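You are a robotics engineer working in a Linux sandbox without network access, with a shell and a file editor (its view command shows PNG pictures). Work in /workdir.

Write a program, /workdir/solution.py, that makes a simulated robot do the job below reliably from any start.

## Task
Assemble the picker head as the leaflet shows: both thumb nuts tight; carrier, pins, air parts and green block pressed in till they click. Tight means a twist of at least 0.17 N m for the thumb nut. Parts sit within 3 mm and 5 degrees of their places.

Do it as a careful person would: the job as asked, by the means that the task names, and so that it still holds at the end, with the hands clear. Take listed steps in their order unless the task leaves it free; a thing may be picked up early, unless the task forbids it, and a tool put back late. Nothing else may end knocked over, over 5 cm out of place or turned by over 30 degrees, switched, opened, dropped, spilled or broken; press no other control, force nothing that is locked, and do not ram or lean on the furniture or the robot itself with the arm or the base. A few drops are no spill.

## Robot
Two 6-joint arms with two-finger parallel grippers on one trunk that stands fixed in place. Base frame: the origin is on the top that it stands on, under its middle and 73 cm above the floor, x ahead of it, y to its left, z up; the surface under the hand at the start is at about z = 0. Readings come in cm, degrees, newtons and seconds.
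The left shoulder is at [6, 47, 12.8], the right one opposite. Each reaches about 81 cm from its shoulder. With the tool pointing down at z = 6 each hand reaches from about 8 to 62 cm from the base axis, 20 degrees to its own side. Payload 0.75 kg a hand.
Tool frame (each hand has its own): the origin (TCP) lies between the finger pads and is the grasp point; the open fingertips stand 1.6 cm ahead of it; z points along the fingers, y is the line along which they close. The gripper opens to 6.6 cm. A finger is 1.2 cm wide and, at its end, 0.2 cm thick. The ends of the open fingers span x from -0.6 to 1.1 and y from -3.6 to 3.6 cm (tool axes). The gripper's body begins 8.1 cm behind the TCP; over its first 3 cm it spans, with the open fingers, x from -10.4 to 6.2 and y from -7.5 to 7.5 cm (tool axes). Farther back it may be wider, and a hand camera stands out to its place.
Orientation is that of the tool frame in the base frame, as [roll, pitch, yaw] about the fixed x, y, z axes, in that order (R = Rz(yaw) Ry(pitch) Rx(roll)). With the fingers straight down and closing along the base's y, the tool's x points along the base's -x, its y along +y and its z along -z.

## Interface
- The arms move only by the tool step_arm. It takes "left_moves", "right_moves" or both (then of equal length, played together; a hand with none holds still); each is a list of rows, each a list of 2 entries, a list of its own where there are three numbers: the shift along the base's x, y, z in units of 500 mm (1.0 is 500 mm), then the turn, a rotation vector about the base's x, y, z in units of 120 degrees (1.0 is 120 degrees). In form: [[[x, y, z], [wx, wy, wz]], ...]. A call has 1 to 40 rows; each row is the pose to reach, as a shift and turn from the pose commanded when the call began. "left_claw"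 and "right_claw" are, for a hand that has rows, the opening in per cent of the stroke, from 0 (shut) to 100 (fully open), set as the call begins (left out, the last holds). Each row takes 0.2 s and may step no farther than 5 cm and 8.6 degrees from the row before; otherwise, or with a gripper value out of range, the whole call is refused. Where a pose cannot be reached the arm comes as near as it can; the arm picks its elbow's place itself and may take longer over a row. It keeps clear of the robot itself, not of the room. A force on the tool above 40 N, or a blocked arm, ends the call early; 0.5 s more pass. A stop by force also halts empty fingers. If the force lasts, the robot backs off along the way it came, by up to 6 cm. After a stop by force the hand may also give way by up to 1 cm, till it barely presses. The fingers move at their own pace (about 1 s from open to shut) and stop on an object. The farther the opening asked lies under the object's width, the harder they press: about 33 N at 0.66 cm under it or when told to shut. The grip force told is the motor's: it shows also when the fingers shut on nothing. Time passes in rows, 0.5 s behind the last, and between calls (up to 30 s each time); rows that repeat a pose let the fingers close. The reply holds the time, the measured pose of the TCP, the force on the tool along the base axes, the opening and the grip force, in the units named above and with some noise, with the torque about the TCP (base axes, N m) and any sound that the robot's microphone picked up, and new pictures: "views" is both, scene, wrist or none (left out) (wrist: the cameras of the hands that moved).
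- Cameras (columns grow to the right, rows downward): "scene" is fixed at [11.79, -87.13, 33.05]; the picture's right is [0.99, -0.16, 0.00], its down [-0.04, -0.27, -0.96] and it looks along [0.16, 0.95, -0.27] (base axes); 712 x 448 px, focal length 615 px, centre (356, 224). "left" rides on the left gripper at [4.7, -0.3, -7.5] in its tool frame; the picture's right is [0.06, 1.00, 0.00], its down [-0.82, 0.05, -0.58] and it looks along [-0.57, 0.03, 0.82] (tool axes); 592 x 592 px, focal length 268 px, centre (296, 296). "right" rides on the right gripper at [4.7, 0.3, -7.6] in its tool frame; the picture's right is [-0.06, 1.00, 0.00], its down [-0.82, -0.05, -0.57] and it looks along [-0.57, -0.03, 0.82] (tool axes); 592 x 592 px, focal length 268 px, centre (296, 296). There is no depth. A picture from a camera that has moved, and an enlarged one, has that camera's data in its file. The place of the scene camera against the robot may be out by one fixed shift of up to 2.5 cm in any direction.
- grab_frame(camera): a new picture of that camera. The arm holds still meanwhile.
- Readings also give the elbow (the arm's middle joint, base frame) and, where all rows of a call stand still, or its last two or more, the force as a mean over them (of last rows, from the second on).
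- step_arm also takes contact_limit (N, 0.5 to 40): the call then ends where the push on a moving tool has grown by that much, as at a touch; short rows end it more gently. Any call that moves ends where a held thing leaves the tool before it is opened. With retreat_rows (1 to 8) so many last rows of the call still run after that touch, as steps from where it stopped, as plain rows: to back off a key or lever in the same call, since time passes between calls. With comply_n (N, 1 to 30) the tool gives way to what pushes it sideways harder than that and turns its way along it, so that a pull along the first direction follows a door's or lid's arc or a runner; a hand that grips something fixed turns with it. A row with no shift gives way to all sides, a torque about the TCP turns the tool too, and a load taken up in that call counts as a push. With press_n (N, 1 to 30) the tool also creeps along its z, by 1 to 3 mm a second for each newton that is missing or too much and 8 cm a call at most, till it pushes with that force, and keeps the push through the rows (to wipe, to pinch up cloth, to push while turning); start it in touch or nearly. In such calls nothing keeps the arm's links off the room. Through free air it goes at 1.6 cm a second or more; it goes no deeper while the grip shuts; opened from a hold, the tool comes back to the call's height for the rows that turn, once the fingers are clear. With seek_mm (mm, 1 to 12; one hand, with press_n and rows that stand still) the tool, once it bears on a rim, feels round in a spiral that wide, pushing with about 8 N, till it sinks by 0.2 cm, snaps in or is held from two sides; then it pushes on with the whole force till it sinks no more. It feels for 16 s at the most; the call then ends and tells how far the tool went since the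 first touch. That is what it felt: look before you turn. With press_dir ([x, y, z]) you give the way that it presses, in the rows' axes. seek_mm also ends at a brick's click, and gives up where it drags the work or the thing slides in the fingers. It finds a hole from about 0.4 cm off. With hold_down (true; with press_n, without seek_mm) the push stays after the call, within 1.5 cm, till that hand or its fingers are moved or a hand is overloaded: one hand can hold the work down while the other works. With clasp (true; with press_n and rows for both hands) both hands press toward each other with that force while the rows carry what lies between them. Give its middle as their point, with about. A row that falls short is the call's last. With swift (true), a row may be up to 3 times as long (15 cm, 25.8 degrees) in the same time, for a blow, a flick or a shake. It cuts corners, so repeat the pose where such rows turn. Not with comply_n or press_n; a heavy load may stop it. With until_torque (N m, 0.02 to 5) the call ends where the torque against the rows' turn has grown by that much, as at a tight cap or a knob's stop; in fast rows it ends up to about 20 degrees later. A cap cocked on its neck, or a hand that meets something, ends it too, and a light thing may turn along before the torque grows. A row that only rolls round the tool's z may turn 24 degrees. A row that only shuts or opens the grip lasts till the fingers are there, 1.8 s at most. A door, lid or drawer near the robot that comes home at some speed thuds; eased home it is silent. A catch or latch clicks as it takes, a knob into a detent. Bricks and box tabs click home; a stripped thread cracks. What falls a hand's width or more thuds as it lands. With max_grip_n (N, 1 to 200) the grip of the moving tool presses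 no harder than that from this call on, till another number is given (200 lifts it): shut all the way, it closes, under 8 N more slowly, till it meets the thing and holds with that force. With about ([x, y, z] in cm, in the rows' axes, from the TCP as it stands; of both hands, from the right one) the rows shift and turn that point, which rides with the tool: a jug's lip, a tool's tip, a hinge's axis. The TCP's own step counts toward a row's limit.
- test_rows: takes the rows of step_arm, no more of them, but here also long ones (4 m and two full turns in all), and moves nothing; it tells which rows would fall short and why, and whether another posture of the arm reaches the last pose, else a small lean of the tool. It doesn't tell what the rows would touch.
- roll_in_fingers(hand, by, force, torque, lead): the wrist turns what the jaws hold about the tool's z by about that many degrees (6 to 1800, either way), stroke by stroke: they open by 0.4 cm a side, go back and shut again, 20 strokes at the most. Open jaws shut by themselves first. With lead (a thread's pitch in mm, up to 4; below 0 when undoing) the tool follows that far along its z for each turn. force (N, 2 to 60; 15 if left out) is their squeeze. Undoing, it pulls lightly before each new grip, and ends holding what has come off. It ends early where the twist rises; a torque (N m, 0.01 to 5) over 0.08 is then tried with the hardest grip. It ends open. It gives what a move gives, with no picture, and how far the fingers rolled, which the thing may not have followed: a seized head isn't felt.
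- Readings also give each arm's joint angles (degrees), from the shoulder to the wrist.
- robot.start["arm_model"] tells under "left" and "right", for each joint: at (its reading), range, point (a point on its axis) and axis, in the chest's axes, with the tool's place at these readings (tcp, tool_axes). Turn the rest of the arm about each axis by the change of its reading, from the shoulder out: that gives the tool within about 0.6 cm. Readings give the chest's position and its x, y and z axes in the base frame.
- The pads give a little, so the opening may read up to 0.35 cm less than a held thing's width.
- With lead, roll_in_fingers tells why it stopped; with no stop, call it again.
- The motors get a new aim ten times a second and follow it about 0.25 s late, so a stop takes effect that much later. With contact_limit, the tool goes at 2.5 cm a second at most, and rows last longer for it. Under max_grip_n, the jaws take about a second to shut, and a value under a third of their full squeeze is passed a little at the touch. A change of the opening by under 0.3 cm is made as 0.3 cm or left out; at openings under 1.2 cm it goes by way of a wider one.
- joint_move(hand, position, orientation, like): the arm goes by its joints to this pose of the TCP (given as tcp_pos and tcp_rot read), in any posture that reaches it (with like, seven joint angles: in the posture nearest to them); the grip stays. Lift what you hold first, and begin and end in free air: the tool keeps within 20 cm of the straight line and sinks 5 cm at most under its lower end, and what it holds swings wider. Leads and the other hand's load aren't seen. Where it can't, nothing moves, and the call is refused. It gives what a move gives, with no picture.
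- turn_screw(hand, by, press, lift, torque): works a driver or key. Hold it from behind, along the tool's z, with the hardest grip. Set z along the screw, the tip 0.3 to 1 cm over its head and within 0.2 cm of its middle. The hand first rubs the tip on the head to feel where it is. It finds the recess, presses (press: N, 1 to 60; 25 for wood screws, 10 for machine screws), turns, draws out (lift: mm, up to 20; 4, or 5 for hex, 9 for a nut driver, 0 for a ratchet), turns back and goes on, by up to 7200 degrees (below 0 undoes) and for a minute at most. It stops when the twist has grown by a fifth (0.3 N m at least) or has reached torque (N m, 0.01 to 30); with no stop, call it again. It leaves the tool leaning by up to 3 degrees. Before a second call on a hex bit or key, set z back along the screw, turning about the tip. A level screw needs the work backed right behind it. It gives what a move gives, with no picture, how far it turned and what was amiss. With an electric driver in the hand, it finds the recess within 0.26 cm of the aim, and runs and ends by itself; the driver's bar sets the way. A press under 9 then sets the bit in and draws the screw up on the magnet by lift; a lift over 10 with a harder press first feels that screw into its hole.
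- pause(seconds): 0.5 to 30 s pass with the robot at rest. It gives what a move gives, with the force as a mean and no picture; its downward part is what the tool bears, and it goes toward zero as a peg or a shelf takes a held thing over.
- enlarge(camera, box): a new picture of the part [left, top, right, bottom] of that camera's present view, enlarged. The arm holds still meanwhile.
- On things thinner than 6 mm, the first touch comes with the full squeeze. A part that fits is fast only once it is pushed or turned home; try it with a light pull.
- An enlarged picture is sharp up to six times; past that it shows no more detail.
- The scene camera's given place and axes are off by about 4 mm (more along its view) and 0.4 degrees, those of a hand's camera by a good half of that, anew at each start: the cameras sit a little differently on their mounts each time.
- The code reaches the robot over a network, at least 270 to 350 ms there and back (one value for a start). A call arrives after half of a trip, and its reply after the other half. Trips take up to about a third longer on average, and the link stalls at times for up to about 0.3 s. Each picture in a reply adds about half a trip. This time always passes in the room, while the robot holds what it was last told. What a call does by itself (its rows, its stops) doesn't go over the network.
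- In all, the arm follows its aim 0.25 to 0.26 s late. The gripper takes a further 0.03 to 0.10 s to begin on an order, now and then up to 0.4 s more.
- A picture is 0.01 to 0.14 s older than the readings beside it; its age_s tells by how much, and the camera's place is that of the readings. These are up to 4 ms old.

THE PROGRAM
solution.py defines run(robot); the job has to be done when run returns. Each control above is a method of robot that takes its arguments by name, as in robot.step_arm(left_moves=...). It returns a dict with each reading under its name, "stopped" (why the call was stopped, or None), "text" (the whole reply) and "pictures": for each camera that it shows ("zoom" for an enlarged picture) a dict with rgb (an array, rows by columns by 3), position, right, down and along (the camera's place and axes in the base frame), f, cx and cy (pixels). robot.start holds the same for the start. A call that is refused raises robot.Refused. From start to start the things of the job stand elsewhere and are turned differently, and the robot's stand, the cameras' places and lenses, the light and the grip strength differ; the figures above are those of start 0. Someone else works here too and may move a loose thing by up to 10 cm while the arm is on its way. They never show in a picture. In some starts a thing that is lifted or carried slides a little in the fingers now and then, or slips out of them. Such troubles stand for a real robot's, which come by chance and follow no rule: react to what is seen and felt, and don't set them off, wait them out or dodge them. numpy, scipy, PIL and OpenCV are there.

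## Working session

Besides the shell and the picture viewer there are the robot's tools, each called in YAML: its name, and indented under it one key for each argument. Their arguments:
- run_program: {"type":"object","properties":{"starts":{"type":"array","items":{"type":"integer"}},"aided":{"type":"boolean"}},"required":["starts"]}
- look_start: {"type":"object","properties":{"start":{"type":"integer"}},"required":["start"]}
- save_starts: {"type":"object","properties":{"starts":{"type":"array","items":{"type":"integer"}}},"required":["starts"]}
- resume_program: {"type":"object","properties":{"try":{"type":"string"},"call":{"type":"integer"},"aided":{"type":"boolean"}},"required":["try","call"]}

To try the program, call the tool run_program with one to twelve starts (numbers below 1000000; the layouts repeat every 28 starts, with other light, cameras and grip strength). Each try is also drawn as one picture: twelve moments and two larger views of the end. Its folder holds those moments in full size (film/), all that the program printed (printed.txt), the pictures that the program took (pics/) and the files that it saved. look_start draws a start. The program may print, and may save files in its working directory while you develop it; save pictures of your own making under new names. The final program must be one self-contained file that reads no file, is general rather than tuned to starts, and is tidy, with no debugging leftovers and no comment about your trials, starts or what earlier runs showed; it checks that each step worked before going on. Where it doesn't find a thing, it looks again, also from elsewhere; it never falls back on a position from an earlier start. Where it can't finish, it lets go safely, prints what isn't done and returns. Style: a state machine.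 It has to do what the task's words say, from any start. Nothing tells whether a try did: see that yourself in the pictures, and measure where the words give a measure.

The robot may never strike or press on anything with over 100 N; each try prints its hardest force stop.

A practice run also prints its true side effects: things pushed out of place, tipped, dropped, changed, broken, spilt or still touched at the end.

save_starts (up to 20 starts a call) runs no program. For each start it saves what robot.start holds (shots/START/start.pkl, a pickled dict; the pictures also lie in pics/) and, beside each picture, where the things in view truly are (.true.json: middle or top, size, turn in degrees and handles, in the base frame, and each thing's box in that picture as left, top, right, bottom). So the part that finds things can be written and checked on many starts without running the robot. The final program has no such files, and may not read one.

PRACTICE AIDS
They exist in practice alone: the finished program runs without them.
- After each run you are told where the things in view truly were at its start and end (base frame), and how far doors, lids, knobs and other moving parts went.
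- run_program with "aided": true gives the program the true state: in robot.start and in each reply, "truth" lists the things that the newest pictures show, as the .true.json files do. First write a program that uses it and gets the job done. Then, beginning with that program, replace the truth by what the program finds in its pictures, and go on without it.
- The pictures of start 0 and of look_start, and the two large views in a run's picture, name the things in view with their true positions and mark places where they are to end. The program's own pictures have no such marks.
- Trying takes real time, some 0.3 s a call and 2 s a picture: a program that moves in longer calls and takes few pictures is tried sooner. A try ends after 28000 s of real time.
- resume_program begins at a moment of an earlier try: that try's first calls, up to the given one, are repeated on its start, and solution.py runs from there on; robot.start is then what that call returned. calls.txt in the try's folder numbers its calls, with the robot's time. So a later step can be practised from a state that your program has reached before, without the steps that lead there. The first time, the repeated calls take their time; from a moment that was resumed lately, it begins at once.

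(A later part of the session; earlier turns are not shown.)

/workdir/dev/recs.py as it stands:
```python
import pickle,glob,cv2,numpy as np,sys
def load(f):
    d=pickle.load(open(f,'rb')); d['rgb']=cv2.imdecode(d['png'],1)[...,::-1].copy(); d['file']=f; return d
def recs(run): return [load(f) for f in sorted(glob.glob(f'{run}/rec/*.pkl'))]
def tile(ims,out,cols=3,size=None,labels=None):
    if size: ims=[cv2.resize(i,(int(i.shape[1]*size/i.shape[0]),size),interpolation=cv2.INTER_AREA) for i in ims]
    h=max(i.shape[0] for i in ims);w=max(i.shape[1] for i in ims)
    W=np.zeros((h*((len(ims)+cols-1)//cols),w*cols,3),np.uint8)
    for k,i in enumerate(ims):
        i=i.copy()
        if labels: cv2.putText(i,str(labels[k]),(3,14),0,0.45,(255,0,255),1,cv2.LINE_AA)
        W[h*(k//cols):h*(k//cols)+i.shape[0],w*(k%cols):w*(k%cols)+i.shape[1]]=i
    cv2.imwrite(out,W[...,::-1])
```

```bash
cd /workdir; cat src/d_arm.py; cat dev/dbg.py; cat dev/p1.py; cat dev/q9.py
```

```text
# ----------------------------------------------------------------------------
# An arm: its kinematics, their calibration against the bench, and its moves.
# ----------------------------------------------------------------------------

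UPPER_ARM, ELBOW_BEND, FOREARM, HAND = math.hypot(5.95, 30.0), math.atan2(5.95, 30.0), 30.0, 19.98
LINKS = (((0, 0, 0), EZ), ((0, 0, 0), EY), ((5.95, 0, 30), EY), ((0, 0, 20), EZ), ((0, 0, 10), EY), ((0, 0, HAND), EZ))
LOWEST = np.radians([-170, -100, 18, -165, 4, -170])
HIGHEST = np.radians([170, 68, 173, 165, 122, 170])
STIFFNESS = np.degrees([1.6, 2.07, 3.15, 0.55, 1.2, 0.14])
LOAD_SHARE, LINK_WEIGHT = 0.53, 2.4
REST = 3
LEAST_STEP = np.radians([0.04, 0.06, 0.06, 0.1, 0.08, 0.2])
STROKE = 6.6


class Trouble(Exception):
    """A step has not worked."""


def unhindered(reply):
    if reply["stopped"]:
        raise Trouble(reply["stopped"])


def forward(q):
    """The tool's pose from the shoulder, and a point and the direction of each joint's axis."""
    p, r, points, axes = np.zeros(3), np.eye(3), [], []
    for angle, (link, axis) in zip(q, LINKS):
        p = p + r @ link
        r = r @ rot(axis * angle)
        points.append(p)
        axes.append(r @ axis)
    return pose(p, r), np.array(points), np.array(axes)


def inverse(t):
    """Joint angles for tool poses from the shoulder, with the wrist bent downward; NaN where out of reach."""
    wrist = t[..., :3, 3] - HAND * t[..., :3, 2]
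    level = np.hypot(wrist[..., 0], wrist[..., 1])
    cosine = (level ** 2 + wrist[..., 2] ** 2 - UPPER_ARM ** 2 - FOREARM ** 2) / (2 * UPPER_ARM * FOREARM)
    bend = np.where(np.abs(cosine) < 1, np.arccos(np.clip(cosine, -1, 1)), np.nan)
    waist = np.arctan2(wrist[..., 1], wrist[..., 0])
    lean = np.arctan2(level, wrist[..., 2]) - np.arctan2(FOREARM * np.sin(bend), UPPER_ARM + FOREARM * np.cos(bend))
    c1, s1, c2, s2 = (f(a)[..., None] for a in (waist, lean + bend) for f in (np.cos, np.sin))
    out = c1 * t[..., 0, :3] + s1 * t[..., 1, :3]
    x, y, z = c2 * out - s2 * t[..., 2, :3], c1 * t[..., 1, :3] - s1 * t[..., 0, :3], s2 * out + c2 * t[..., 2, :3]
    return np.stack([waist, lean - ELBOW_BEND, bend + ELBOW_BEND, np.arctan2(y[..., 2], x[..., 2]),
                     np.arccos(np.clip(z[..., 2], -1, 1)), np.arctan2(z[..., 1], -z[..., 0])], -1)


def about(point, frame, centre):
    """Turns a twist about point, in the axes of frame, into the same twist about centre."""
    return np.block([[frame, skew(point - centre) @ frame], [np.zeros((3, 3)), frame]])


class Arm:
    """Joint angles q are as the motors read them; tool() and camera() are the true poses on the bench."""

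    OFFSETS, MOUNT, BASE, DRIFT = slice(0, 6), slice(6, 12), slice(12, 18), slice(18, 24)

    def __init__(self, robot, hand):
        self.robot, self.hand = robot, hand
        self.side = 1 if hand == "left" else -1
        self.shoulder = pose((6.0, 47.0 * self.side, 12.8))
        self.stand = np.eye(4)
        self.state = np.zeros(24)
        self.covariance = block_diag(np.diag(np.radians([1.5, 2, 2, 3, 2, 2]) ** 2), spread(0.25, 0.25),
                                     spread((3, 3, 0.4), (0.3, 0.3, 3)), spread(0.05, 0.12))
        self.weight, self.clicked = 0.0, False
        self.q = np.zeros(6)
        self.take(robot.start)
        self.aim, self.aim_doubt = self.reading, 10.0
        self.extra_lag = np.zeros((2, 6))
        self.claw = self.opening
        self.given_mount = inv(self.reading) @ View.given_pose(robot.start["pictures"][hand])

    # Readings and calibration

    def take(self, reply):
        """Takes over the readings of a reply."""
        hand = self.hand
        self.reading = pose(reply[hand + "_tcp_pos"],
                            Rotation.from_euler("xyz", reply[hand + "_tcp_rot"], degrees=True).as_matrix())
        told = np.radians(reply[hand + "_joint angles"])[[0, 1, 3, 4, 5, 6]]
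        told[[0, 3, 5]] *= -self.side
        before, self.q = self.q, self.angles_at(self.reading, told)
        self.opening = reply[hand + "_opening"]
        self.force = np.array(reply.get(hand + "_mean force") or reply[hand + "_wrist_force"], float)
        self.torque = np.array(reply[hand + "_wrist_torque"], float)
        keep = math.exp(-norm((self.q - before) * (1, 1, 1, 0.5, 0.5, 0.3)) / 0.35)
        self.state[self.DRIFT] *= keep
        self.covariance[self.DRIFT] *= keep
        self.covariance[:, self.DRIFT] *= keep
        looseness = spread(0.05, 0.12)
        self.covariance[self.DRIFT, self.DRIFT] += (1 - keep ** 2) * looseness + 0.03 * looseness

    def angles_at(self, reading, q):
        """Joint angles near q that give this reading of the tool's pose."""
        for _ in range(2):
            t, points, axes = forward(q)
            jacobian = np.r_[np.cross(axes, t[:3, 3] - points).T / 20, axes.T]
            miss = twist_between(self.shoulder @ t, reading) / (20, 20, 20, 1, 1, 1)
            q = q + np.linalg.solve(jacobian.T @ jacobian + 0.01 * np.eye(6), jacobian.T @ miss)
        return q

    def base(self):
        nominal = self.stand @ self.shoulder
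        return twisted(nominal, self.state[self.BASE], nominal[:3, 3])

    def mount(self):
        return twisted(self.given_mount, self.state[self.MOUNT], self.given_mount[:3, 3])

    def tool(self, q=None):
        t = self.base() @ forward((self.q if q is None else q) + self.state[self.OFFSETS])[0]
        return twisted(t, self.state[self.DRIFT], t[:3, 3])

    def camera(self):
        return self.tool() @ self.mount()

    def sensitivity(self, centre):
        """How the camera shifts and turns about centre with each calibrated quantity."""
        base = self.base()
        t, points, axes = forward(self.q + self.state[self.OFFSETS])
        t, points, axes = base @ t, apply(base, points), axes @ base[:3, :3].T
        return np.c_[np.r_[np.cross(axes, centre - points).T, axes.T],
                     about(apply(t, self.given_mount[:3, 3]), t[:3, :3], centre),
                     about(base[:3, 3], np.eye(3), centre), about(t[:3, 3], np.eye(3), centre)]

    def learn(self, sensitivity, change, information):
        """A Kalman step: a fit with this information has moved the camera by change from where it was expected."""
        link = self.covariance @ sensitivity.T
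        expected = sensitivity @ link
        self.state += link @ np.linalg.solve(expected, change)
        self.covariance -= link @ information @ np.linalg.solve(np.eye(6) + expected @ information, link.T)
        self.covariance = (self.covariance + self.covariance.T) / 2

    def postures(self, t):
        """Joint angles that bring the tool to the true poses t, NaN where there are none."""
        t = np.array(t)
        t[..., :3, 3] -= self.state[self.DRIFT][:3]
        t[..., :3, :3] = rot(-self.state[self.DRIFT][3:]) @ t[..., :3, :3]
        q = inverse(inv(self.base()) @ t) - self.state[self.OFFSETS]
        return np.where(((q > LOWEST) & (q < HIGHEST)).all(-1, keepdims=True), q, np.nan)

    def posture(self, t):
        q = self.postures(t)
        return q if np.isfinite(q).all() else None

    # Moves

    def call(self, name, **arguments):
        reply = getattr(self.robot, name)(**arguments)
        self.take(reply)
        heard = " ".join(line for line in reply["text"].split("\n") if "heard" in line)
        for sound in re.findall("snap|click|pop", heard):
            self.clicked = sound != "pop"
        return reply

    def friction(self, q):
        """How far each joint's aim must lead it to move it backward and forward."""
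        lever = UPPER_ARM * math.sin(q[1] + ELBOW_BEND) + FOREARM * math.sin(q[1] + q[2])
        torques = np.array([[-0.23, -0.7 - 0.05 * lever, -1.55, -0.085, -0.31, -0.025],
                            [0.23, 0.37 + 0.027 * lever, 1.35, 0.085, 0.31, 0.025]])
        return torques / STIFFNESS + self.extra_lag

    def lag(self):
        """How far each joint's aim leads it now against its friction, by the force reading."""
        _, points, axes = forward(self.q)
        force = self.force + self.weight * EZ
        return -(axes * (np.cross(points[4] - points, force) / 100 + self.torque)).sum(1) / STIFFNESS

    def twist(self):
        """The torque that works against a clockwise turn of the tool."""
        return -self.torque @ self.reading[:3, 2]

    def giving(self, q, point=FINGERTIP):
        """How far each joint gives way to a newton that bears down on this point of the tool."""
        t, points, axes = forward(q + self.state[self.OFFSETS])
        return LOAD_SHARE * (axes * np.cross(apply(t, point) - points, -EZ)).sum(1) / 100 / STIFFNESS

    def commanded(self, q, lead):
        """The commanded pose whose joints lead q by this much, once the arm's own weight has had its share."""
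        t, points, axes = forward(q)
        for middle, joints in (((points[1] + points[2]) / 2, 2), ((points[2] + points[4]) / 2, 4),
                               (points[4] + 8 * t[:3, 2], 6)):
            torques = (axes * np.cross(middle - points, -EZ)).sum(1) * (np.arange(6) < joints)
            lead = lead - LINK_WEIGHT * torques / 100 / STIFFNESS
        q = q + lead
        q[2] = max(q[2], ELBOW_BEND + 0.06)
        return self.shoulder @ forward(q)[0]

    def find_aim(self, heading):
        """Corrects the record of the commanded pose, once the joints have moved freely this way and come to rest."""
        lag, limits = self.lag(), self.friction(self.q)
        middle = limits.mean(0)
        faint = np.array([1, 0, 0, 1, 0, 1], bool)
        lag = np.where(faint, np.where(heading != 0, middle, np.clip(lag, *limits)), lag)
        self.extra_lag += 0.4 * np.clip(lag - middle, -0.012, 0.012) * (heading == [[-1], [1]])
        lag -= self.weight * self.giving(self.q)
        gain = self.aim_doubt / (self.aim_doubt + 1)
        self.aim, self.aim_doubt = blend(self.aim, self.commanded(self.q, lag), gain), gain

    def send(self, aims, **options):
        """Plays commanded poses as the rows of one call."""
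        rows = [twist_between(self.aim, aim) for aim in aims]
        self.aim_doubt += 0.05 + norm(rows[-1] * (0.03, 0.03, 0.03, 1, 1, 1)) ** 2
        rows = [[(row[:3] / 50).tolist(), (np.degrees(row[3:]) / 120).tolist()] for row in rows]
        reply = self.call("step_arm", **{self.hand + "_moves": rows}, **options)
        self.aim = aims[-1]
        if reply["stopped"] or "press_n" in options:
            self.aim, self.aim_doubt = self.reading, 10.0
        return reply

    def aim_for(self, q, heading, extra=0.0):
        """The commanded pose that brings the joints to q, each turning its way against friction and the load."""
        low, high = self.friction(q)
        return self.commanded(q, (high + low) / 2 + heading * (high - low) / 2 - self.weight * self.giving(q) + extra)

    def play(self, aims, stride=4.9, **options):
        """Goes through commanded poses, in as many rows and calls as that takes."""
        rows = [self.aim]
        for aim in aims:
            step = twist_between(rows[-1], aim)
            count = math.ceil(max(norm(step[:3]) / stride, math.degrees(norm(step[3:])) / 8.4, 1e-3))
            rows += [blend(rows[-1], aim, (k + 1) / count) for k in range(count)]
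        for first in range(1, len(rows), 40):
            reply = self.send(rows[first:first + 40], **options)
            if reply["stopped"]:
                break
        return reply

    def follow(self, path, pace=3.5, free=True, **options):
        """Moves through joint angles. Each joint's aim runs ahead of it by as much as its friction holds it back.

        In free air that lead is taken off at the end, or the joints would creep on.
        """
        aims, q, before = [], self.q, self.q
        for goal in path:
            heading = np.sign(goal - q) * (np.abs(goal - q) > LEAST_STEP)
            q = np.where(heading != 0, goal, q)
            aims.append(self.aim_for(q, heading))
        aims += aims[-1:] * REST + [self.aim_for(q, np.zeros(6))] * free
        reply = self.play(aims, min(1.35 * pace + 1, 4.9), **options)
        if free and not reply["stopped"]:
            self.find_aim(heading * (np.abs(self.q - before) > np.radians(0.2)))
        return reply

    def push(self, point, force, over=None, sink=0.15):
        """Pushes straight down at a point, leading each joint so that the tool keeps its lean.

        The tool is drawn sideways toward the pose over, if one is given.
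        """
        tool = self.tool()
        lower = self.posture(lifted(tool, -sink))
        if lower is None:
            raise Trouble("out of reach")
        heading = np.clip((lower - self.q) / np.abs(lower - self.q).max() * 10, -1, 1)
        lead = force * self.giving(self.q, apply(inv(tool), point))
        if over is not None:
            lead += 1.5 * np.nan_to_num(self.postures(lifted(over, tool[2, 3] - over[2, 3])) - self.q)
        return self.play([self.aim_for(lower, heading, lead)] * 3, 0.8)

    def relax(self, force=0.0):
        """Takes the push off the tool where it stands, all but this much."""
        return self.play([self.aim_for(self.q, np.zeros(6), force * self.giving(self.q))] * 2, 1.5)

    def line(self, target, pace=3.5):
        """Joint angles along the straight line to a true pose, or None if it leaves the arm's reach."""
        start = self.tool()
        step = twist_between(start, target)
        count = math.ceil(max(norm(step[:3]) / pace, math.degrees(norm(step[3:])) / 6, 1e-3))
        path = [self.q]
        for k in range(count):
            path.append(self.posture(blend(start, target, (k + 1) / count)))
            if path[-1] is None or np.abs(path[-1] - path[-2]).max() > 1.0:
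                return None
        return path[1:]

    def slide(self, target, pace=1.0, **options):
        """Moves along a straight line."""
        path = self.line(target, pace)
        if path is None:
            raise Trouble("out of reach")
        unhindered(self.follow(path, pace, **options))

    def settle(self, target, level=0.1, upright=0.2, tries=4):
        """Comes to a pose in free air, within these distances."""
        for _ in range(tries):
            miss = twist_between(self.tool(), target)
            if norm(miss[:2]) < level and abs(miss[2]) < upright and norm(miss[3:]) < 0.02:
                return
            self.slide(target)

    def rise(self, height):
        """Goes straight up, as far as the arm reaches."""
        for share in (1, 0.7, 0.4, 0.2):
            if self.line(lifted(self.tool(), share * height)):
                return self.slide(lifted(self.tool(), share * height), 1.2)

    def grip(self, opening, rows=1, **options):
        self.claw = opening
        return self.send([self.aim] * rows, **{self.hand + "_claw": float(np.clip(100 * opening / STROKE, 0, 100))},
                         **options)

    # Pictures

    def view(self, picture):
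        into_camera = inv(self.mount())
        return View(picture, self.camera(), [s.moved(into_camera) for s in finger_solids(self.opening)])

    def shoot(self):
        return self.view(self.robot.grab_frame(camera=self.hand)["pictures"][self.hand])

    def zoom(self, whole, point, size):
        """An enlarged view, size cm wide, round a point in the whole view."""
        half = np.clip(size / 2 * whole.f / max(apply(inv(whole.pose), point)[2], 3), 50, 250)
        middle = np.clip(whole.project(point), half, whole.size - half)
        box = [int(v) for v in (*(middle - half), *(middle - half + int(2 * half)))]
        return self.view(self.robot.enlarge(camera=self.hand, box=box)["pictures"]["zoom"])
import pickle,os,time,io,sys,traceback
np.set_printoptions(precision=2,suppress=True,linewidth=170)
NAMES={'air fitting':FITTING,'air silencer':SILENCER,'terminal block':TERMINAL,'code reader':READER,'insulating plate':INSULATOR,'cylinder block':CYLINDER,'return spring':SPRING,'brass piston':PISTON,'end plate':END_PLATE,'thumb nut':NUT,'pin carrier':CARRIER,'gripper pin':PIN}
class D: last={}; n=0; calls=0; clock=0; job=None; truth={}; verbose=True
def snap(view,items,tag,gamma=0.7):
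    im=(255*(view.smooth/64/255.)**gamma).astype(np.uint8)
    cols=[(255,0,255),(0,255,255),(255,255,0),(255,60,60)]
    for k,(sh,t) in enumerate(items):
        for u,v in outline_of(sh,t,view,(),300)[1]:
            cv2.circle(im,(int(round(u*8)),int(round(v*8))),7,cols[k%4],-1,cv2.LINE_8,3)
    cv2.putText(im,'%d %s'%(D.calls,tag),(3,18),0,0.65,(255,0,255),2,cv2.LINE_AA)
    os.makedirs('dbg',exist_ok=True)
    cv2.imwrite('dbg/%04d_%03d_%s.jpg'%(D.calls,D.n,tag.split()[0]),im[...,::-1],[1,88]); D.n+=1
def deg(t): return np.r_[t[:3],np.degrees(t[3:])]
def say(*a):
    with open('log.txt','a') as f: print('%4d %4.0fs'%(D.calls,D.clock),*a,file=f)
def desc(t): return '%s z%s x%s'%(t[:3,3],t[:3,2],t[:3,0])
class Spy:
    def __init__(s,robot): s._r=robot; s.start=robot.start; s.Refused=robot.Refused
    def __getattr__(s,name):
        def f(**k):
            r=getattr(s._r,name)(**k); D.calls+=1; D.clock=r.get('clock',D.clock); D.last=r
            for t in r.get('truth') or []: D.truth.setdefault(t['name'],[]).append((D.calls,t))
            if 'pop' in r['text']: say('   POP',r['left_wrist_force'],r['right_wrist_force'])
            extra=[l for l in r['text'].split('\n') if not l.startswith(('left','right','chest','clock','truth','picture','stops so far')) and l.strip()]
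            if r['stopped'] or (extra and name not in('grab_frame','enlarge')): say('   !',name,r['stopped'],'|',' / '.join(extra)[:400])
            return r
        return f
def _slim(v):
    d=dict(v.__dict__); d['_maps']={}; d.pop('known',0); d['smooth']=cv2.imencode('.png',np.uint8(v.smooth/64+0.5))[1]; return d
def _fat(v,d):
    v.__dict__.update(d)
    v.smooth=np.uint16(64*cv2.GaussianBlur(cv2.imdecode(v.__dict__.pop('rgb'),1).astype(np.float32),(0,0),0.7)) if 'rgb' in d else np.uint16(cv2.imdecode(d['smooth'],1))*64
    v.known=np.zeros(v.smooth.shape[:2],np.uint8)
import fcntl,ctypes,gc,contextlib,resource
@contextlib.contextmanager
def slot():
    while True:
        for k in range(2):
            f=open('/workdir/dev/lock%d'%k,'w')
            try: fcntl.flock(f,fcntl.LOCK_EX|fcntl.LOCK_NB)
            except OSError: f.close(); continue
            try: yield
            finally: trim(); f.close()
            return
        time.sleep(2)
def trim():
    gc.collect()
    for o in gc.get_objects():
        if type(o) is View: o._maps.clear()
    try: ctypes.CDLL(None).malloc_trim(0)
    except Exception: pass
_fp=find_parts
def find_parts(*a):
    trim()
    with slot(): return _fp(*a)
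CLASSES={c.__name__:c for c in list(globals().values()) if isinstance(c,type) and c.__module__==View.__module__}
def _make(name): return CLASSES[name].__new__(CLASSES[name])
class Pk(pickle.Pickler):
    def persistent_id(s,o):
        if isinstance(o,Kind): return ('kind',o.name)
        if isinstance(o,Spy): return ('robot',)
        if isinstance(o,type) and issubclass(o,Exception): return ('robot',)
        if o is _make: return ('make',)
        if o is _fat: return ('fat',)
        if isinstance(o,Shape): return ('shape',[k for k,v in D.job.world.__dict__.items() if v is o][0])
    def reducer_override(s,o):
        if type(o).__name__ in CLASSES and type(o) is CLASSES[type(o).__name__]:
            if isinstance(o,View): return _make,('View',),_slim(o),None,None,_fat
            return _make,(type(o).__name__,),o.__dict__
        return NotImplemented
def load_job(path,robot=None):
    class Up(pickle.Unpickler):
        def persistent_load(s,p):
            if p[0]=='kind': return [k for k in NAMES.values() if k.name==p[1]][0]
            if p[0]=='shape': return globals()[p[1]+'_shape']()
            return {'robot':robot,'make':_make,'fat':_fat}[p[0]]
    job,state,D.calls=Up(open(path,'rb')).load(); D.job=job
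    job.world.__dict__.setdefault('levels',np.array(LEVELS)); job.world.__dict__.setdefault('helper',None); job.world.__dict__.setdefault('helper_solids',[])
    for a in job.world.arms:
        a.__dict__.setdefault('weight',0.0)

    return job,state
def save_job(job,state):
    os.makedirs('st',exist_ok=True); D.job=job
    Pk(open('st/%04d_%s.pkl'%(D.calls,state),'wb'),4).dump((job,state,D.calls))
def wrap(owner,name,after):
    f=getattr(owner,name) if not isinstance(owner,dict) else owner[name]
    def g(*a,**k):
        t=time.process_time(); r=f(*a,**k); after(r,time.process_time()-t,*a,**k); return r
    if isinstance(owner,dict): owner[name]=g
    else: setattr(owner,name,g)
def _rec(r,dt,world,kind,views,guess,radius,*a,**k):
    if radius>1.2:
        say('  recognise',kind.name,'%.2f'%r[0],desc(r[1]),near_true(kind,r[1]),'cpu %.1f'%dt)
        snap(views[-1],[(kind.shape,r[1])],'rec %.2f'%r[0])
def near_true(kind,t):
    n=[k for k,v in NAMES.items() if v is kind][0]; c=t[:3,3]
    ts=sorted(truth(n,D.off),key=lambda t:norm(t[0]-c))
    return ('TRUE-est %s tilt %s yaw %s'%((ts[0][0]-c).round(1),ts[0][1],ts[0][2])) if ts else ''
def _held(r,dt,arm,kind,in_hand,views,*a):
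    say('  held %.2f change'%r[0],deg(twist_between(in_hand,r[1])),'cpu %.1f'%dt)
    snap(views[-1],[(kind.shape,arm.tool()@r[1]),(D.job.world.bench,np.eye(4))],'held %.2f'%r[0])
def _leg(r,dt,p):
    if r: say('  leg',p.part.kind.name,r.arm.hand,'cost %.1f final %d'%(r.cost,r.final),'pick',desc(r.pick),'open %.1f'%r.opening,'place',desc(r.place),'cpu %.1f'%dt)
def _slide(r,dt,arm,target,*a,**k):
    if D.verbose: say('   slide',arm.hand[0],target[:3,3],'err',deg(twist_between(target,arm.tool())),'F',arm.force.round(),true_of(D.job) if D.job.in_hand is not None else '')
def _grip(r,dt,arm,*a,**k): say('   grip %.2f -> %.2f'%(a[0],arm.opening),r[arm.hand+'_gripper_force'])
_loc=World.localise
def _localise(s,arm,views,centre,*a):
    t=arm.tool(); f=_loc(s,arm,views,centre,*a)
    say('   localise %.2f n %d corr'%(f.score,f.count),deg(twist_between(t,arm.tool())))
    if f.score<0.5: snap(views[0],[(s.bench,np.eye(4))],'loc %.2f'%f.score)
    return f
World.localise=_localise
def _seated(r,dt,world,part,seat,views):
    say('  seated %.2f miss'%r[0],deg(seat.miss(r[1])),near_true(part.kind,seat.pose),'cpu %.1f'%dt); snap(views[-1],[(part.kind.shape,r[1])],'seated %.2f'%r[0])
wrap(globals(),'fit_seated',_seated); wrap(globals(),'refit',lambda r,dt,w,p,v,*a:(say('    host %.2f'%r.score,deg(D.job.seats[11].miss(p.pose)),near_true(CARRIER,p.pose)),snap(v[-1],[(p.kind.shape,r.pose)],'host %.2f'%r.score)))
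wrap(globals(),'agreement',lambda r,dt,w,p,v: say('    agree %s %.2f'%(p.kind.name,r)))
wrap(Sightings,'best',lambda r,dt,s,n: n>3 and s.kind is not NUT and say('  sightings',s.kind.name,' '.join('%.2f%s'%(s,p.pose[:3,3].round(1)) for s,p in r),'cpu %.0f'%dt))
wrap(globals(),'find_parts',lambda r,dt,w,*a: [say('  found',p.kind.name,'?' if p in r else '',desc(p.pose)) for p in w.parts]+[say('cpu',dt)])
cv2.setNumThreads(1)
wrap(World,'find_leaflet',lambda r,dt,*a: say('  leaflet %.2f'%r.score,r.pose[:3,3]))
wrap(Job,'failed',lambda r,dt,job,why,then: (say('FAILED',job.failures,repr(why),'->',r.__name__),isinstance(why,Exception) and not isinstance(why,Trouble) and say(''.join(traceback.format_exception(why)[-4:]))))
wrap(globals(),'recognise',_rec); wrap(globals(),'fit_held',_held); wrap(Planner,'first_leg',_leg); wrap(Arm,'slide',_slide); wrap(Arm,'grip',_grip)
class Halt(BaseException): pass
D.steps=0; D.stop=lambda j,s: False
def _hook(name):
    f=getattr(Job,name)
    def g(s):
        say(name.upper(),s.seat.kind.name if s.seat else '',time.strftime('%H:%M') if name=='choose' else '')
        if name in ('choose','steady'): trim()
        if name in SAVE: save_job(s,name)
        D.steps+=1
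        if D.steps>1 and D.stop(s,name): save_job(s,name); raise Halt()
        return f(s)
    g.__name__=name; setattr(Job,name,g)
SAVE=('choose','grasp','insert','verify','finish','search','recover')
def hook_states():
    for n in ('start','calibrate','survey','choose','steady','plan','approach','grasp','carry','set_down','align','insert','tamp','press','screw','release','verify','search','recover','finish','lay_aside','give_up'):
        if getattr(Job,n,None): _hook(n)
def resume(robot,path):
    job,state=load_job(path,Spy(robot)); hook_states(); D.off=getattr(job,'off',D.off); job.refused=robot.Refused
    for a in job.world.arms:
        old=a.reading; a.take(robot.start)
        if norm(twist_between(old,a.reading)*(1,1,1,20,20,20))>1: a.aim,a.aim_doubt=a.reading,10
    return job,getattr(job,state)
def run(robot):
    hook_states(); job=D.job=Job(Spy(robot))
    pins=[t['centre'] for t in robot.start.get('truth') or [] if t['name']=='gripper pin']
    if pins: D.off=job.off=np.array(pins[0])*(1,1,0)-(6,-17,0)
    job.run(job.start); say('END',stack())
def truth(name,off=(32.5,9,0),near=None):
    ts=[t for t in D.last.get('truth') or [] if name in t['name']]
    return [((np.array(t['centre'])-off).round(1),t.get('tilt'),t.get('yaw')) for t in ts]
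def true_of(job):
    n=[k for k,v in NAMES.items() if v is job.part.kind][0]; c=job.part.pose[:3,3] if job.in_hand is None else (job.arm.tool()@job.in_hand)[:3,3]
    ts=sorted(truth(n,D.off),key=lambda t:norm(t[0]-c))
    return ('TRUE-est %s tilt %s yaw %s'%(ts[0][0]-c,ts[0][1],ts[0][2])) if ts else ''
D.off=(32.5,9,0)
def _push(r,dt,arm,*a,**k): say('   push',a[1],'miss',deg(D.job.miss()) if D.job.in_hand is not None else arm.tool()[:3,3],'F',arm.force.round(),true_of(D.job))
wrap(Arm,'push',_push); wrap(Arm,'twist',lambda r,dt,arm: say('   twist %.2f'%r,'q6 %.0f'%np.degrees(arm.q[5]),arm.tool()[:3,3],'F',arm.force.round(),arm.opening,true_of(D.job)))
wrap(Job,'look_at_held',lambda r,dt,job,*a: say('     miss',deg(job.miss()),true_of(job)))
def stack():
    return ' | '.join('%s %s t%s y%s'%(t['name'].split()[-1],np.array(t['centre'])-D.off,t['tilt'],t['yaw']) for t in D.last.get('truth') or [] if t['name'] in ('pin carrier','brass piston','thumb nut','end plate','gripper pin') and norm((np.array(t['centre'])-D.off)[:2])<7)
exec(open('/workdir/solution.py').read())
import glob
say=lambda *a:None; snap=lambda *a:None
def who(world,points,wanted,but):
    named=[('bench%d'%i,s) for i,s in enumerate(world.bench.solids)]+list(world.furniture.items())+[(p.kind.name,s) for p in world.parts if p not in but for s in p.solids]
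    r=sorted(((s.gap(points)-wanted).min(),n) for n,s in named)[0]
    return '%.2f %s'%r
def L(p): return load_job(glob.glob('/workdir/runs/'+p)[0])[0]
import json
def pic(run,call):
    d='/workdir/runs/'+run
    cs=[int(l.split()[0]) for l in open(d+'/calls.txt') if 'enlarge' in l or 'grab' in l]
    fs=sorted([f for f in glob.glob(d+'/pics/*.png') if not f.split('/')[-1].startswith('000')],key=lambda f:int(f.split('/')[-1].split('_')[0]))
    f=fs[cs.index(call)]; p=json.load(open(f[:-3]+'json')); p['rgb']=cv2.imread(f)[...,::-1]; return p
def over(view,items,label='',gamma=0.6,blockers=()):
    im=(255*(view.smooth/64/255.)**gamma).astype(np.uint8).copy()
    cols=[(255,0,255),(0,255,255),(255,255,0),(255,60,60)]
    for k,(sh,t) in enumerate(items):
        for u,v in outline_of(sh,t,view,blockers,300)[1]:
            cv2.circle(im,(int(round(u*8)),int(round(v*8))),9,cols[k%4],-1,cv2.LINE_8,3)
    cv2.putText(im,label,(3,22),0,0.75,(0,255,0),2,cv2.LINE_AA); return im
import sys; sys.path.insert(0,'/workdir/dev')
from recs import tile
def snaps(run,state): return sorted(glob.glob('/workdir/runs/%s/st/*_%s.pkl'%(run,state)))
def pic_calls(run):
    d='/workdir/runs/'+run
    cs=[(int(l.split()[0]),'enlarge' in l) for l in open(d+'/calls.txt') if 'enlarge' in l or 'grab' in l]
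    fs=sorted([f for f in glob.glob(d+'/pics/*.png') if not f.split('/')[-1].startswith('000')],key=lambda f:int(f.split('/')[-1].split('_')[0]))
    return [(c,f.split('_')[-1][:-4]) for (c,z),f in zip(cs,fs)]
def whole_view(job,run,call):
    hand=dict(pic_calls(run))[call]; arm=job.world.arms[hand=='right']; p=pic(run,call)
    arm.reading=View.given_pose(p)@inv(arm.given_mount); arm.q=inverse(inv(arm.shoulder)@arm.reading); arm.opening=6.6
    arm.state[arm.DRIFT]=0; arm.covariance[arm.DRIFT]=0; arm.covariance[:,arm.DRIFT]=0; arm.covariance[arm.DRIFT,arm.DRIFT]=spread(.07,.2)
    v=arm.view(p); c=v.on_level(v.project(arm.camera()[:3,3]+arm.tool()[:3,:3]@SIGHT),1.0)
    job.world.localise(arm,[v],c); return v
def survey_of(run):
    cache='/workdir/dev/cache/%s.pkl'%run
    if os.path.exists(cache): return load_job_any(cache)
    job=load_job(snaps(run,'choose')[0])[0]; last=int([l for l in open('/workdir/runs/%s/log.txt'%run) if 'leaflet' in l][0].split()[0])
    first=int([l for l in open('/workdir/runs/%s/log.txt'%run) if 'SURVEY' in l][0].split()[0])
    job.world.parts=[]
    views=[whole_view(job,run,c) for c,h in pic_calls(run) if first<c<=last and h!='zoom']
    os.makedirs('/workdir/dev/cache',exist_ok=True); D.job=job
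    Pk(open(cache,'wb'),4).dump((job,views,0)); return load_job_any(cache)
def load_job_any(p): return load_job(p+'')
exec(open('/workdir/dev/p1.py').read())
for s in (0,2,3,4,5,6,7,8,9,10):
    run='044_start%d'%s; log=open('/workdir/runs/%s/log.txt'%run).read().split('\n'); o=''
    calls=[]; on=False
    for l in log:
        if 'VERIFY' in l: on='spring' in l; c0=int(l.split()[0])
        if on and 'seated' in l: calls.append((c0,int(l.split()[0]),l.split('TRUE-est')[1].split('yaw')[0]))
    for c0,c,tr in calls[:6]:
        j=L('%s/st/%04d_verify*'%(run,c0)); w=whole_view(j,run,c-1); arm=j.world.arms[dict(pic_calls(run))[c-1]=='right']; v=arm.view(pic(run,c)); m=j.seat.mouth()
        print(s,c,'slant %.0f'%angle_between(v.pose[:3,3]-m,EZ),'in %.2f out %.3f'%(redness(v,m,np.arange(.2,1.2,.1)),redness(v,m,np.arange(1.45,2.3,.1))),tr)
```

```bash
cd /workdir; sed -n 275,304p src/f_find.py; sed -n 1,40p src/g_plan.py; cat src/c_models.py
```

```text
    blur = blurs(views, part.pose, (0.2, 0.14, 0.09, 0.06, 0.04, 0.03))
    fit = max((fit_shape(part.kind.shape, part.pose, views[-1:], covariance, world.solids([part]), blur[first:])
               for first in (0, 3)), key=lambda f: f.score)
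    if fit.score > 0.4:
        part.put(fit.pose)
    return fit


def fit_seated(world, part, seat, views):
    """The quality and the pose of a part that should be in its seat, but may stand proud of it or lean."""
    kind, home = part.kind, seat.pose
    blockers = world.bench.solids + world.solids([part])
    if kind is PISTON:
        blockers = [Well(seat.mouth(), BORE)]
    blur = blurs(views, home, (0.15, 0.1, 0.06, 0.04))
    fits = []
    for height in np.arange(0, seat.entry + 0.3, max(0.35, seat.entry / 8)):
        for like in kind.likenesses:
            t = lifted(home, height) @ like
            foot = t[:3, 3] - EZ * kind.height / 2
            fit = fit_shape(kind.shape, t, views, spread((0.06, 0.06, 0.3), 4) + kind.rolling(t), blockers, blur,
                            centre=foot, most=250)
            fits.append((quality(kind, fit, views, blockers) - 0.03 * (height > 0), fit.pose))
    return max(fits, key=lambda f: f[0])


def redness(view, middle, radii):
    """How red a view is on level circles round a point."""
    points = np.vstack([np.c_[circle(radius, 60), np.zeros(60)] for radius in radii]) + middle
    return float(colour_shares(view.sample(view.project(points)))[RED].mean())

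# ----------------------------------------------------------------------------
# Planning: paths, viewpoints, and the grips that take a part to its place.
# ----------------------------------------------------------------------------

HOVER, BACK_OFF = 5.5, 4.5
SIGHT, TO_FINGERTIPS = unit((-0.16, 0, 0.99)), unit((-0.47, 0, 0.88))


def strain(q):
    """How awkward joint angles are: small in the middle of their range, infinite where there are none."""
    q = np.degrees(q)
    excess = np.stack([(55 - q[..., 2]) / 15, (28 - q[..., 4]) / 12, (q[..., 4] - 110) / 7, (q[..., 1] - 58) / 6,
                       (np.abs(q[..., 3]) - 110) / 30, (np.abs(q[..., 5]) - 150) / 12, (q[..., 2] - 155) / 10])
    return np.nan_to_num((np.maximum(excess, 0) ** 2).sum(0), nan=np.inf)


def tool_down(yaw, tilt=0.0):
    """The tool's axes; a positive tilt, about the closing direction, takes the camera's side down."""
    return turn(EZ, yaw) @ np.diag([-1.0, 1, -1]) @ turn(EY, -tilt)


def joint_path(arm, stops):
    path = []
    for a, b in zip(stops, stops[1:]):
        count = math.ceil(max(np.abs(b - a).max() / 0.11, norm((arm.tool(a) - arm.tool(b))[:3, 3]) / 3.5, 1e-3))
        path += [a + (b - a) * (k + 1) / count for k in range(count)]
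    return path


def raised(arm, tool, height):
    """Joint angles with the tool at this height at least, drawn toward the shoulder where the arm is too short."""
    inward = unit((arm.base() - tool)[:3, 3] * (1, 1, 0))
    for pull in range(20):
        q = arm.posture(shifted(tool, EZ * max(height - tool[2, 3], 0) + inward * pull))
        if q is not None and (q[2] > 0.55 or not pull):
            return [q]
    return []



# ----------------------------------------------------------------------------
# Drawings of the fixture, the parts and the gripper. The bench frame has its
# origin on the table under the flange's middle; a part's origin is its middle.
# ----------------------------------------------------------------------------

MAT_TOP, FLANGE_TOP, STUD_TOP = 0.8, 2.6, 10.1
MAT_MIDDLE, MAT_SIZE = np.array([-3.5, 0.0]), np.array([26.8, 61.8])
STUD_Y, BORE = 4.5, 1.24
PORT = (-3.6, 7.8)
POCKET = (2.6, 8.2)
PIN_SPACING = 1.25
RACK_TOP, SPACER_TOP = 2.17, 1.6
PIN_HOLES = [(6.0, y) for y in (-17.0, -20.0, -23.0, -26.0)]
SPACERS = [(5.3, 21.5), (-3.1, 21.5)]

# The levels that a part may rest on, from the topmost on: middle, size and height.
LEVELS = [(*at, 4.0, 12.0, SPACER_TOP) for at in SPACERS] + [
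    (6.0, -21.5, 2.6, 12.4, RACK_TOP), (-2.0, -21.5, 4.0, 13.15, RACK_TOP), (0, 0, 11.14, 19.92, FLANGE_TOP),
    (*MAT_MIDDLE, *MAT_SIZE, MAT_TOP + 0.03), (0, 0, np.inf, np.inf, 0)]
FINGERTIP = np.array([0.33, 0.0, 1.6])


def flange_shape():
    s = Shape(0.25).block(11.14, 19.92, MAT_TOP + 0.05, FLANGE_TOP, 0.45)
    for side, colour in ((1, BLUE), (-1, WARM)):
        stud = [(FLANGE_TOP, 0.3), (STUD_TOP - 0.1, 0.3), (STUD_TOP, 0.2)]
        s.lathe(stud, at=(0, side * STUD_Y), sides=16, creases=[2])
        port = (PORT[0], side * PORT[1])
        s.mark(circle(1.3), FLANGE_TOP, port, weight=2).mark(circle(0.915), FLANGE_TOP, port, weight=2)
        s.mark(circle(0.54), FLANGE_TOP, port, weight=2).cap(circle(1.1, 12) + port, FLANGE_TOP, [1], colour)
    s.hole(oblong(3.1, 2.5, 0.1), oblong(3.4, 2.8, 0.25), FLANGE_TOP, 0.15, POCKET, weight=2)
    return s.hole(oblong(2.66, 1.06, 0.1), oblong(2.9, 1.3, 0.22), FLANGE_TOP, 0.12, (POCKET[0], -POCKET[1]), weight=2)


def bench_shape():
    s = flange_shape().block(*MAT_SIZE, 0, MAT_TOP + 0.03, 0.4, at=MAT_MIDDLE)
    s.mark(oblong(25.95, 61.0, 0.4), MAT_TOP + 0.05, MAT_MIDDLE)
    s.block(4.0, 13.15, MAT_TOP + 0.05, 2.17, 0.25, at=(-2.0, -21.5))
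    s.mark(circle(0.48), 2.17, (-2.0, -16.5)).mark(circle(0.48), 2.17, (-2.0, -21.0))
    s.mark(oblong(3.0, 1.28, 0.1), 2.17, (-2.0, -26.0))
    return s.block(2.6, 12.4, MAT_TOP + 0.05, 2.17, 0.25, at=(6.0, -21.5))


def leaflet_shape():
    """The board that the leaflet leans on; its origin is under the middle of its lower edge."""
    s, face = Shape(0.6), unit((-0.87, 0, 0.49))
    corners = np.array([(0, -21.1, 0.55), (0, 21.1, 0.55), (14.85, 21.1, 26.7), (14.85, -21.1, 26.7)])
    for a, b in zip(corners, np.roll(corners, -1, 0)):
        s.line(a, b, face, face)
    s.solids.append(Solid.around([(x, y, z) for x, z in ((-0.3, 0), (14.9, 26.8), (18, 0)) for y in (-22.3, 22.3)]))
    return s


def column(x, y, radius, height):
    return Solid.around([(x + u, y + v, z) for u, v in circle(radius, 12) for z in (0, height)])


def air_part_foot(hex_top, hex_colour):
    s = Shape(0.08).lathe([(0, 0.27), (0.13, 0.395), (0.92, 0.395)], sides=24, colour=WARM, creases=[0])
    return s.lathe([(0.92, 0.79), (hex_top, 0.79)], sides=6, colour=hex_colour)


def fitting_shape():
    s = air_part_foot(1.62, GREY).lathe([(1.62, 0.68), (3.19, 0.68)], colour=BLUE, creases=[])
    s.lathe([(3.19, 0.73), (3.46, 0.73), (3.48, 0.71)], colour=BLUE, creases=[0, 2])
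    return s.mark(circle(0.35), 3.48).cap(circle(0.55, 8), 3.48, [1], BLUE)


def silencer_shape():
    s = air_part_foot(1.53, WARM).lathe([(1.53, 0.645), (3.22, 0.645), (3.58, 0.415)], colour=WARM, creases=[2])
    return s.cap(circle(0.3, 8), 3.58, [1], WARM)


def terminal_shape():
    s = Shape(0.1).block(2.6, 1.0, 0, 0.95, 0.06, (0.12, 0), colour=GREEN, creases=[1])
    s.block(3.0, 1.5, 0.95, 3.1, 0.16, (0, 0.08), colour=GREEN, creases=[0, 1])
    return s.cap(oblong(2.6, 1.1, 0.3), 3.1, [1], GREEN)


def reader_shape():
    s = Shape(0.12).block(3.0, 2.4, 0, 3.05, 0.2, (0.16, 0), colour=DARK)
    s.block(3.0, 2.4, 3.05, 5.05, 0.2, (0, 0.1), colour=WARM, creases=[1]).cap(oblong(2.5, 2.0, 0.4), 5.05, [1], WARM)
    return s.lathe([(5.05, 0.74), (5.2, 0.74)]).mark(circle(0.5), 5.2)


def spring_shape():
    s = Shape(0.1).lathe([(0, 1.03), (0.1, 1.135), (2.1, 1.135), (2.2, 1.03)], colour=RED, creases=[])
    return s.cap(circle(0.98), 2.2, [1], RED).cap(circle(0.98), 0, [1], RED, -1)


def piston_shape():
    s = Shape(0.1).lathe([(0, 1.03), (0.16, 1.19), (0.6, 1.19), (0.89, 1.19), (1.35, 1.19)], colour=WARM,
                         creases=[0, 2, 3, 4])
    s.cap(circle(0.9, 24), 1.35, [1], WARM).cap(circle(0.7, 12), 0, [1], WARM, -1)
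    return s.lathe([(1.35, 0.6), (5.27, 0.6), (5.4, 0.47)], colour=GREY, creases=[0, 2])


def nut_shape():
    s = Shape(0.1).lathe([(0, 0.75), (0.05, 0.8), (0.5, 0.8)], colour=WARM, creases=[0, 1])
    s.lathe([(0.5, 1.235), (1.6, 1.235)], colour=WARM).mark(circle(0.39), 1.6).bore(0.32, 0, 0.15, up=-1, weight=2)
    return s.cap(circle(1, 12), 1.6, [0.6, 1], WARM).cap(circle(1, 12), 0.5, [0.9, 1.1], WARM, -1)


def carrier_shape():
    s = Shape(0.12).lathe([(0, 1.04), (0.9, 1.04)]).block(4.4, 4.4, 0.9, 2.3, 0.6, (0.06, 0.06), colour=GREY)
    for x in (1, -1):
        for y in (1, -1):
            s.bore(0.333, 2.3, 0.1, at=(x * PIN_SPACING, y * PIN_SPACING), weight=2)
    return s.bore(0.6, 0, 0.1, up=-1).cap(circle(1, 8), 2.3, [0.4, 1], GREY)


def pin_shape():
    s = Shape(0.06).lathe([(0, 0.2), (0.1, 0.3), (0.9, 0.3)], sides=16, creases=[])
    s.lathe([(0.9, 0.55), (2.42, 0.55)], sides=24, colour=DARK)
    return s.lathe([(2.42, 0.15), (4.07, 0.15), (4.5, 0.05)], sides=16, creases=[])


def stack_shape(height, colour, top_bore=0.0, bottom_bore=0.0):
    """A part that goes over both studs."""
    s = Shape(0.2).block(5.2, 11.6, 0, height, 0.33, colour=colour)
    for z, up, bore in ((height, 1, top_bore), (0, -1, bottom_bore)):
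        for side in (1, -1):
            s.bore(0.37, z, 0.07, at=(0, side * STUD_Y), up=up, weight=2)
        if bore:
            s.bore(bore, z, 0.08, up=up, weight=2)
        s.cap(oblong(4.4, 10.0, 1.5), z, [0.7, 1], colour, up)
    return s


def finger_slabs(opening):
    """Both fingers, each as a wedge and its root: arrays of 2 x 2 x 2 corners."""
    wedge = [[[(x, y, z) for x in xs] for y in ys]
             for xs, ys, z in (((-0.16, 0.82), (-0.02, 0.18), 1.6), ((-2.23, 1.88), (0.56, 2.85), -4.0))]
    root = [[[(x, y, z) for x in (-2.5, 2.5)] for y in (0.55, 3.3)] for z in (-3.5, -8.1)]
    return [(np.array(slab) + (0, opening / 2, 0)) * (1, side, 1) for side in (1, -1) for slab in (wedge, root)]


def finger_solids(opening):
    return [Solid.around(slab.reshape(-1, 3)) for slab in finger_slabs(opening)]


def slab_points(slab, spacing, layers=None):
    """Points on the surface of a slab of 2 x 2 x 2 corners, layer by layer."""
    points = []
    for share in np.linspace(0, 1, int(norm(slab[1, 0, 0] - slab[0, 0, 0]) / spacing) + 2) if layers is None else layers:
        (a, b), (c, d) = slab[0] + share * (slab[1] - slab[0])
        us, vs = (np.linspace(0, 1, int(norm(e - a) / spacing) + 2) for e in (b, c))
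        points += [a + u * (b - a) + v * (c - a) for u in us for v in vs
                   if share in (0, 1) or u in (0, 1) or v in (0, 1)]
    return np.array(points)


def body_slabs():
    """The gripper's body, its camera, its wrist and the box on its back."""
    slabs = [[[[(x, y, z) for x in xs] for y in ys] for z in zs] for xs, ys, zs in (
        ((-2.0, 2.0), (-7.5, 7.5), (-8.1, -10.5)), ((2.0, 6.2), (-0.9, 0.9), (-7.5, -11.0)),
        ((-3.5, 3.5), (-3.5, 3.5), (-10.5, -24.0)))]
    box = (((-10.4, -8.2), (-12.0, -10.2)), ((-6.8, -10.6), (-8.4, -12.6)))
    return list(np.array(slabs + [[[[(x, y, z) for x, z in ends] for y in (-2.1, 2.1)] for ends in box]]))


def hand_solids(tool, opening):
    return [Solid.around(apply(tool, slab.reshape(-1, 3))) for slab in finger_slabs(opening) + body_slabs()]


@functools.lru_cache(maxsize=None)
def hand_points(opening):
    """Points on the gripper's surface, each with the room that it should be given."""
    slabs = finger_slabs(opening)
    points = [slab_points(wedge, 0.5, (0, 0.06, 0.13, 0.2, 0.28, 0.37)) for wedge in slabs[::2]]
    points += [slab_points(wedge, 0.9, (0.48, 0.6, 0.73, 0.86, 0.99)) for wedge in slabs[::2]]
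    points = np.vstack(points + [slab_points(slab, 1.4) for slab in slabs[1::2] + body_slabs()])
    return points, np.interp(-points[:, 2], (-1.6, 0, 4, 9), (0.03, 0.12, 0.4, 0.8))


def finger_outline(opening):
    """The fingers' edges as the hand's camera sees them."""
    s = Shape(0.08)
    far_tip, near_tip = np.array([-0.157, -0.02, 1.608]), np.array([0.816, -0.02, 1.608])
    lines = ((far_tip, np.array([-1.86, 0.463, -3.0])), (far_tip, near_tip),
             (near_tip + (0, 0.2, 0), np.array([0.816 + 0.48, 1.385, -0.93])))
    for side in (1, -1):
        for ends in lines:
            a, b = ((end + (0, opening / 2, 0)) * (1, side, 1) for end in ends)
            s.line(a + 0.04 * (b - a), b - 0.1 * (b - a), -EZ, -EZ, weight=1 if ends is not lines[1] else 3)
    return s
```

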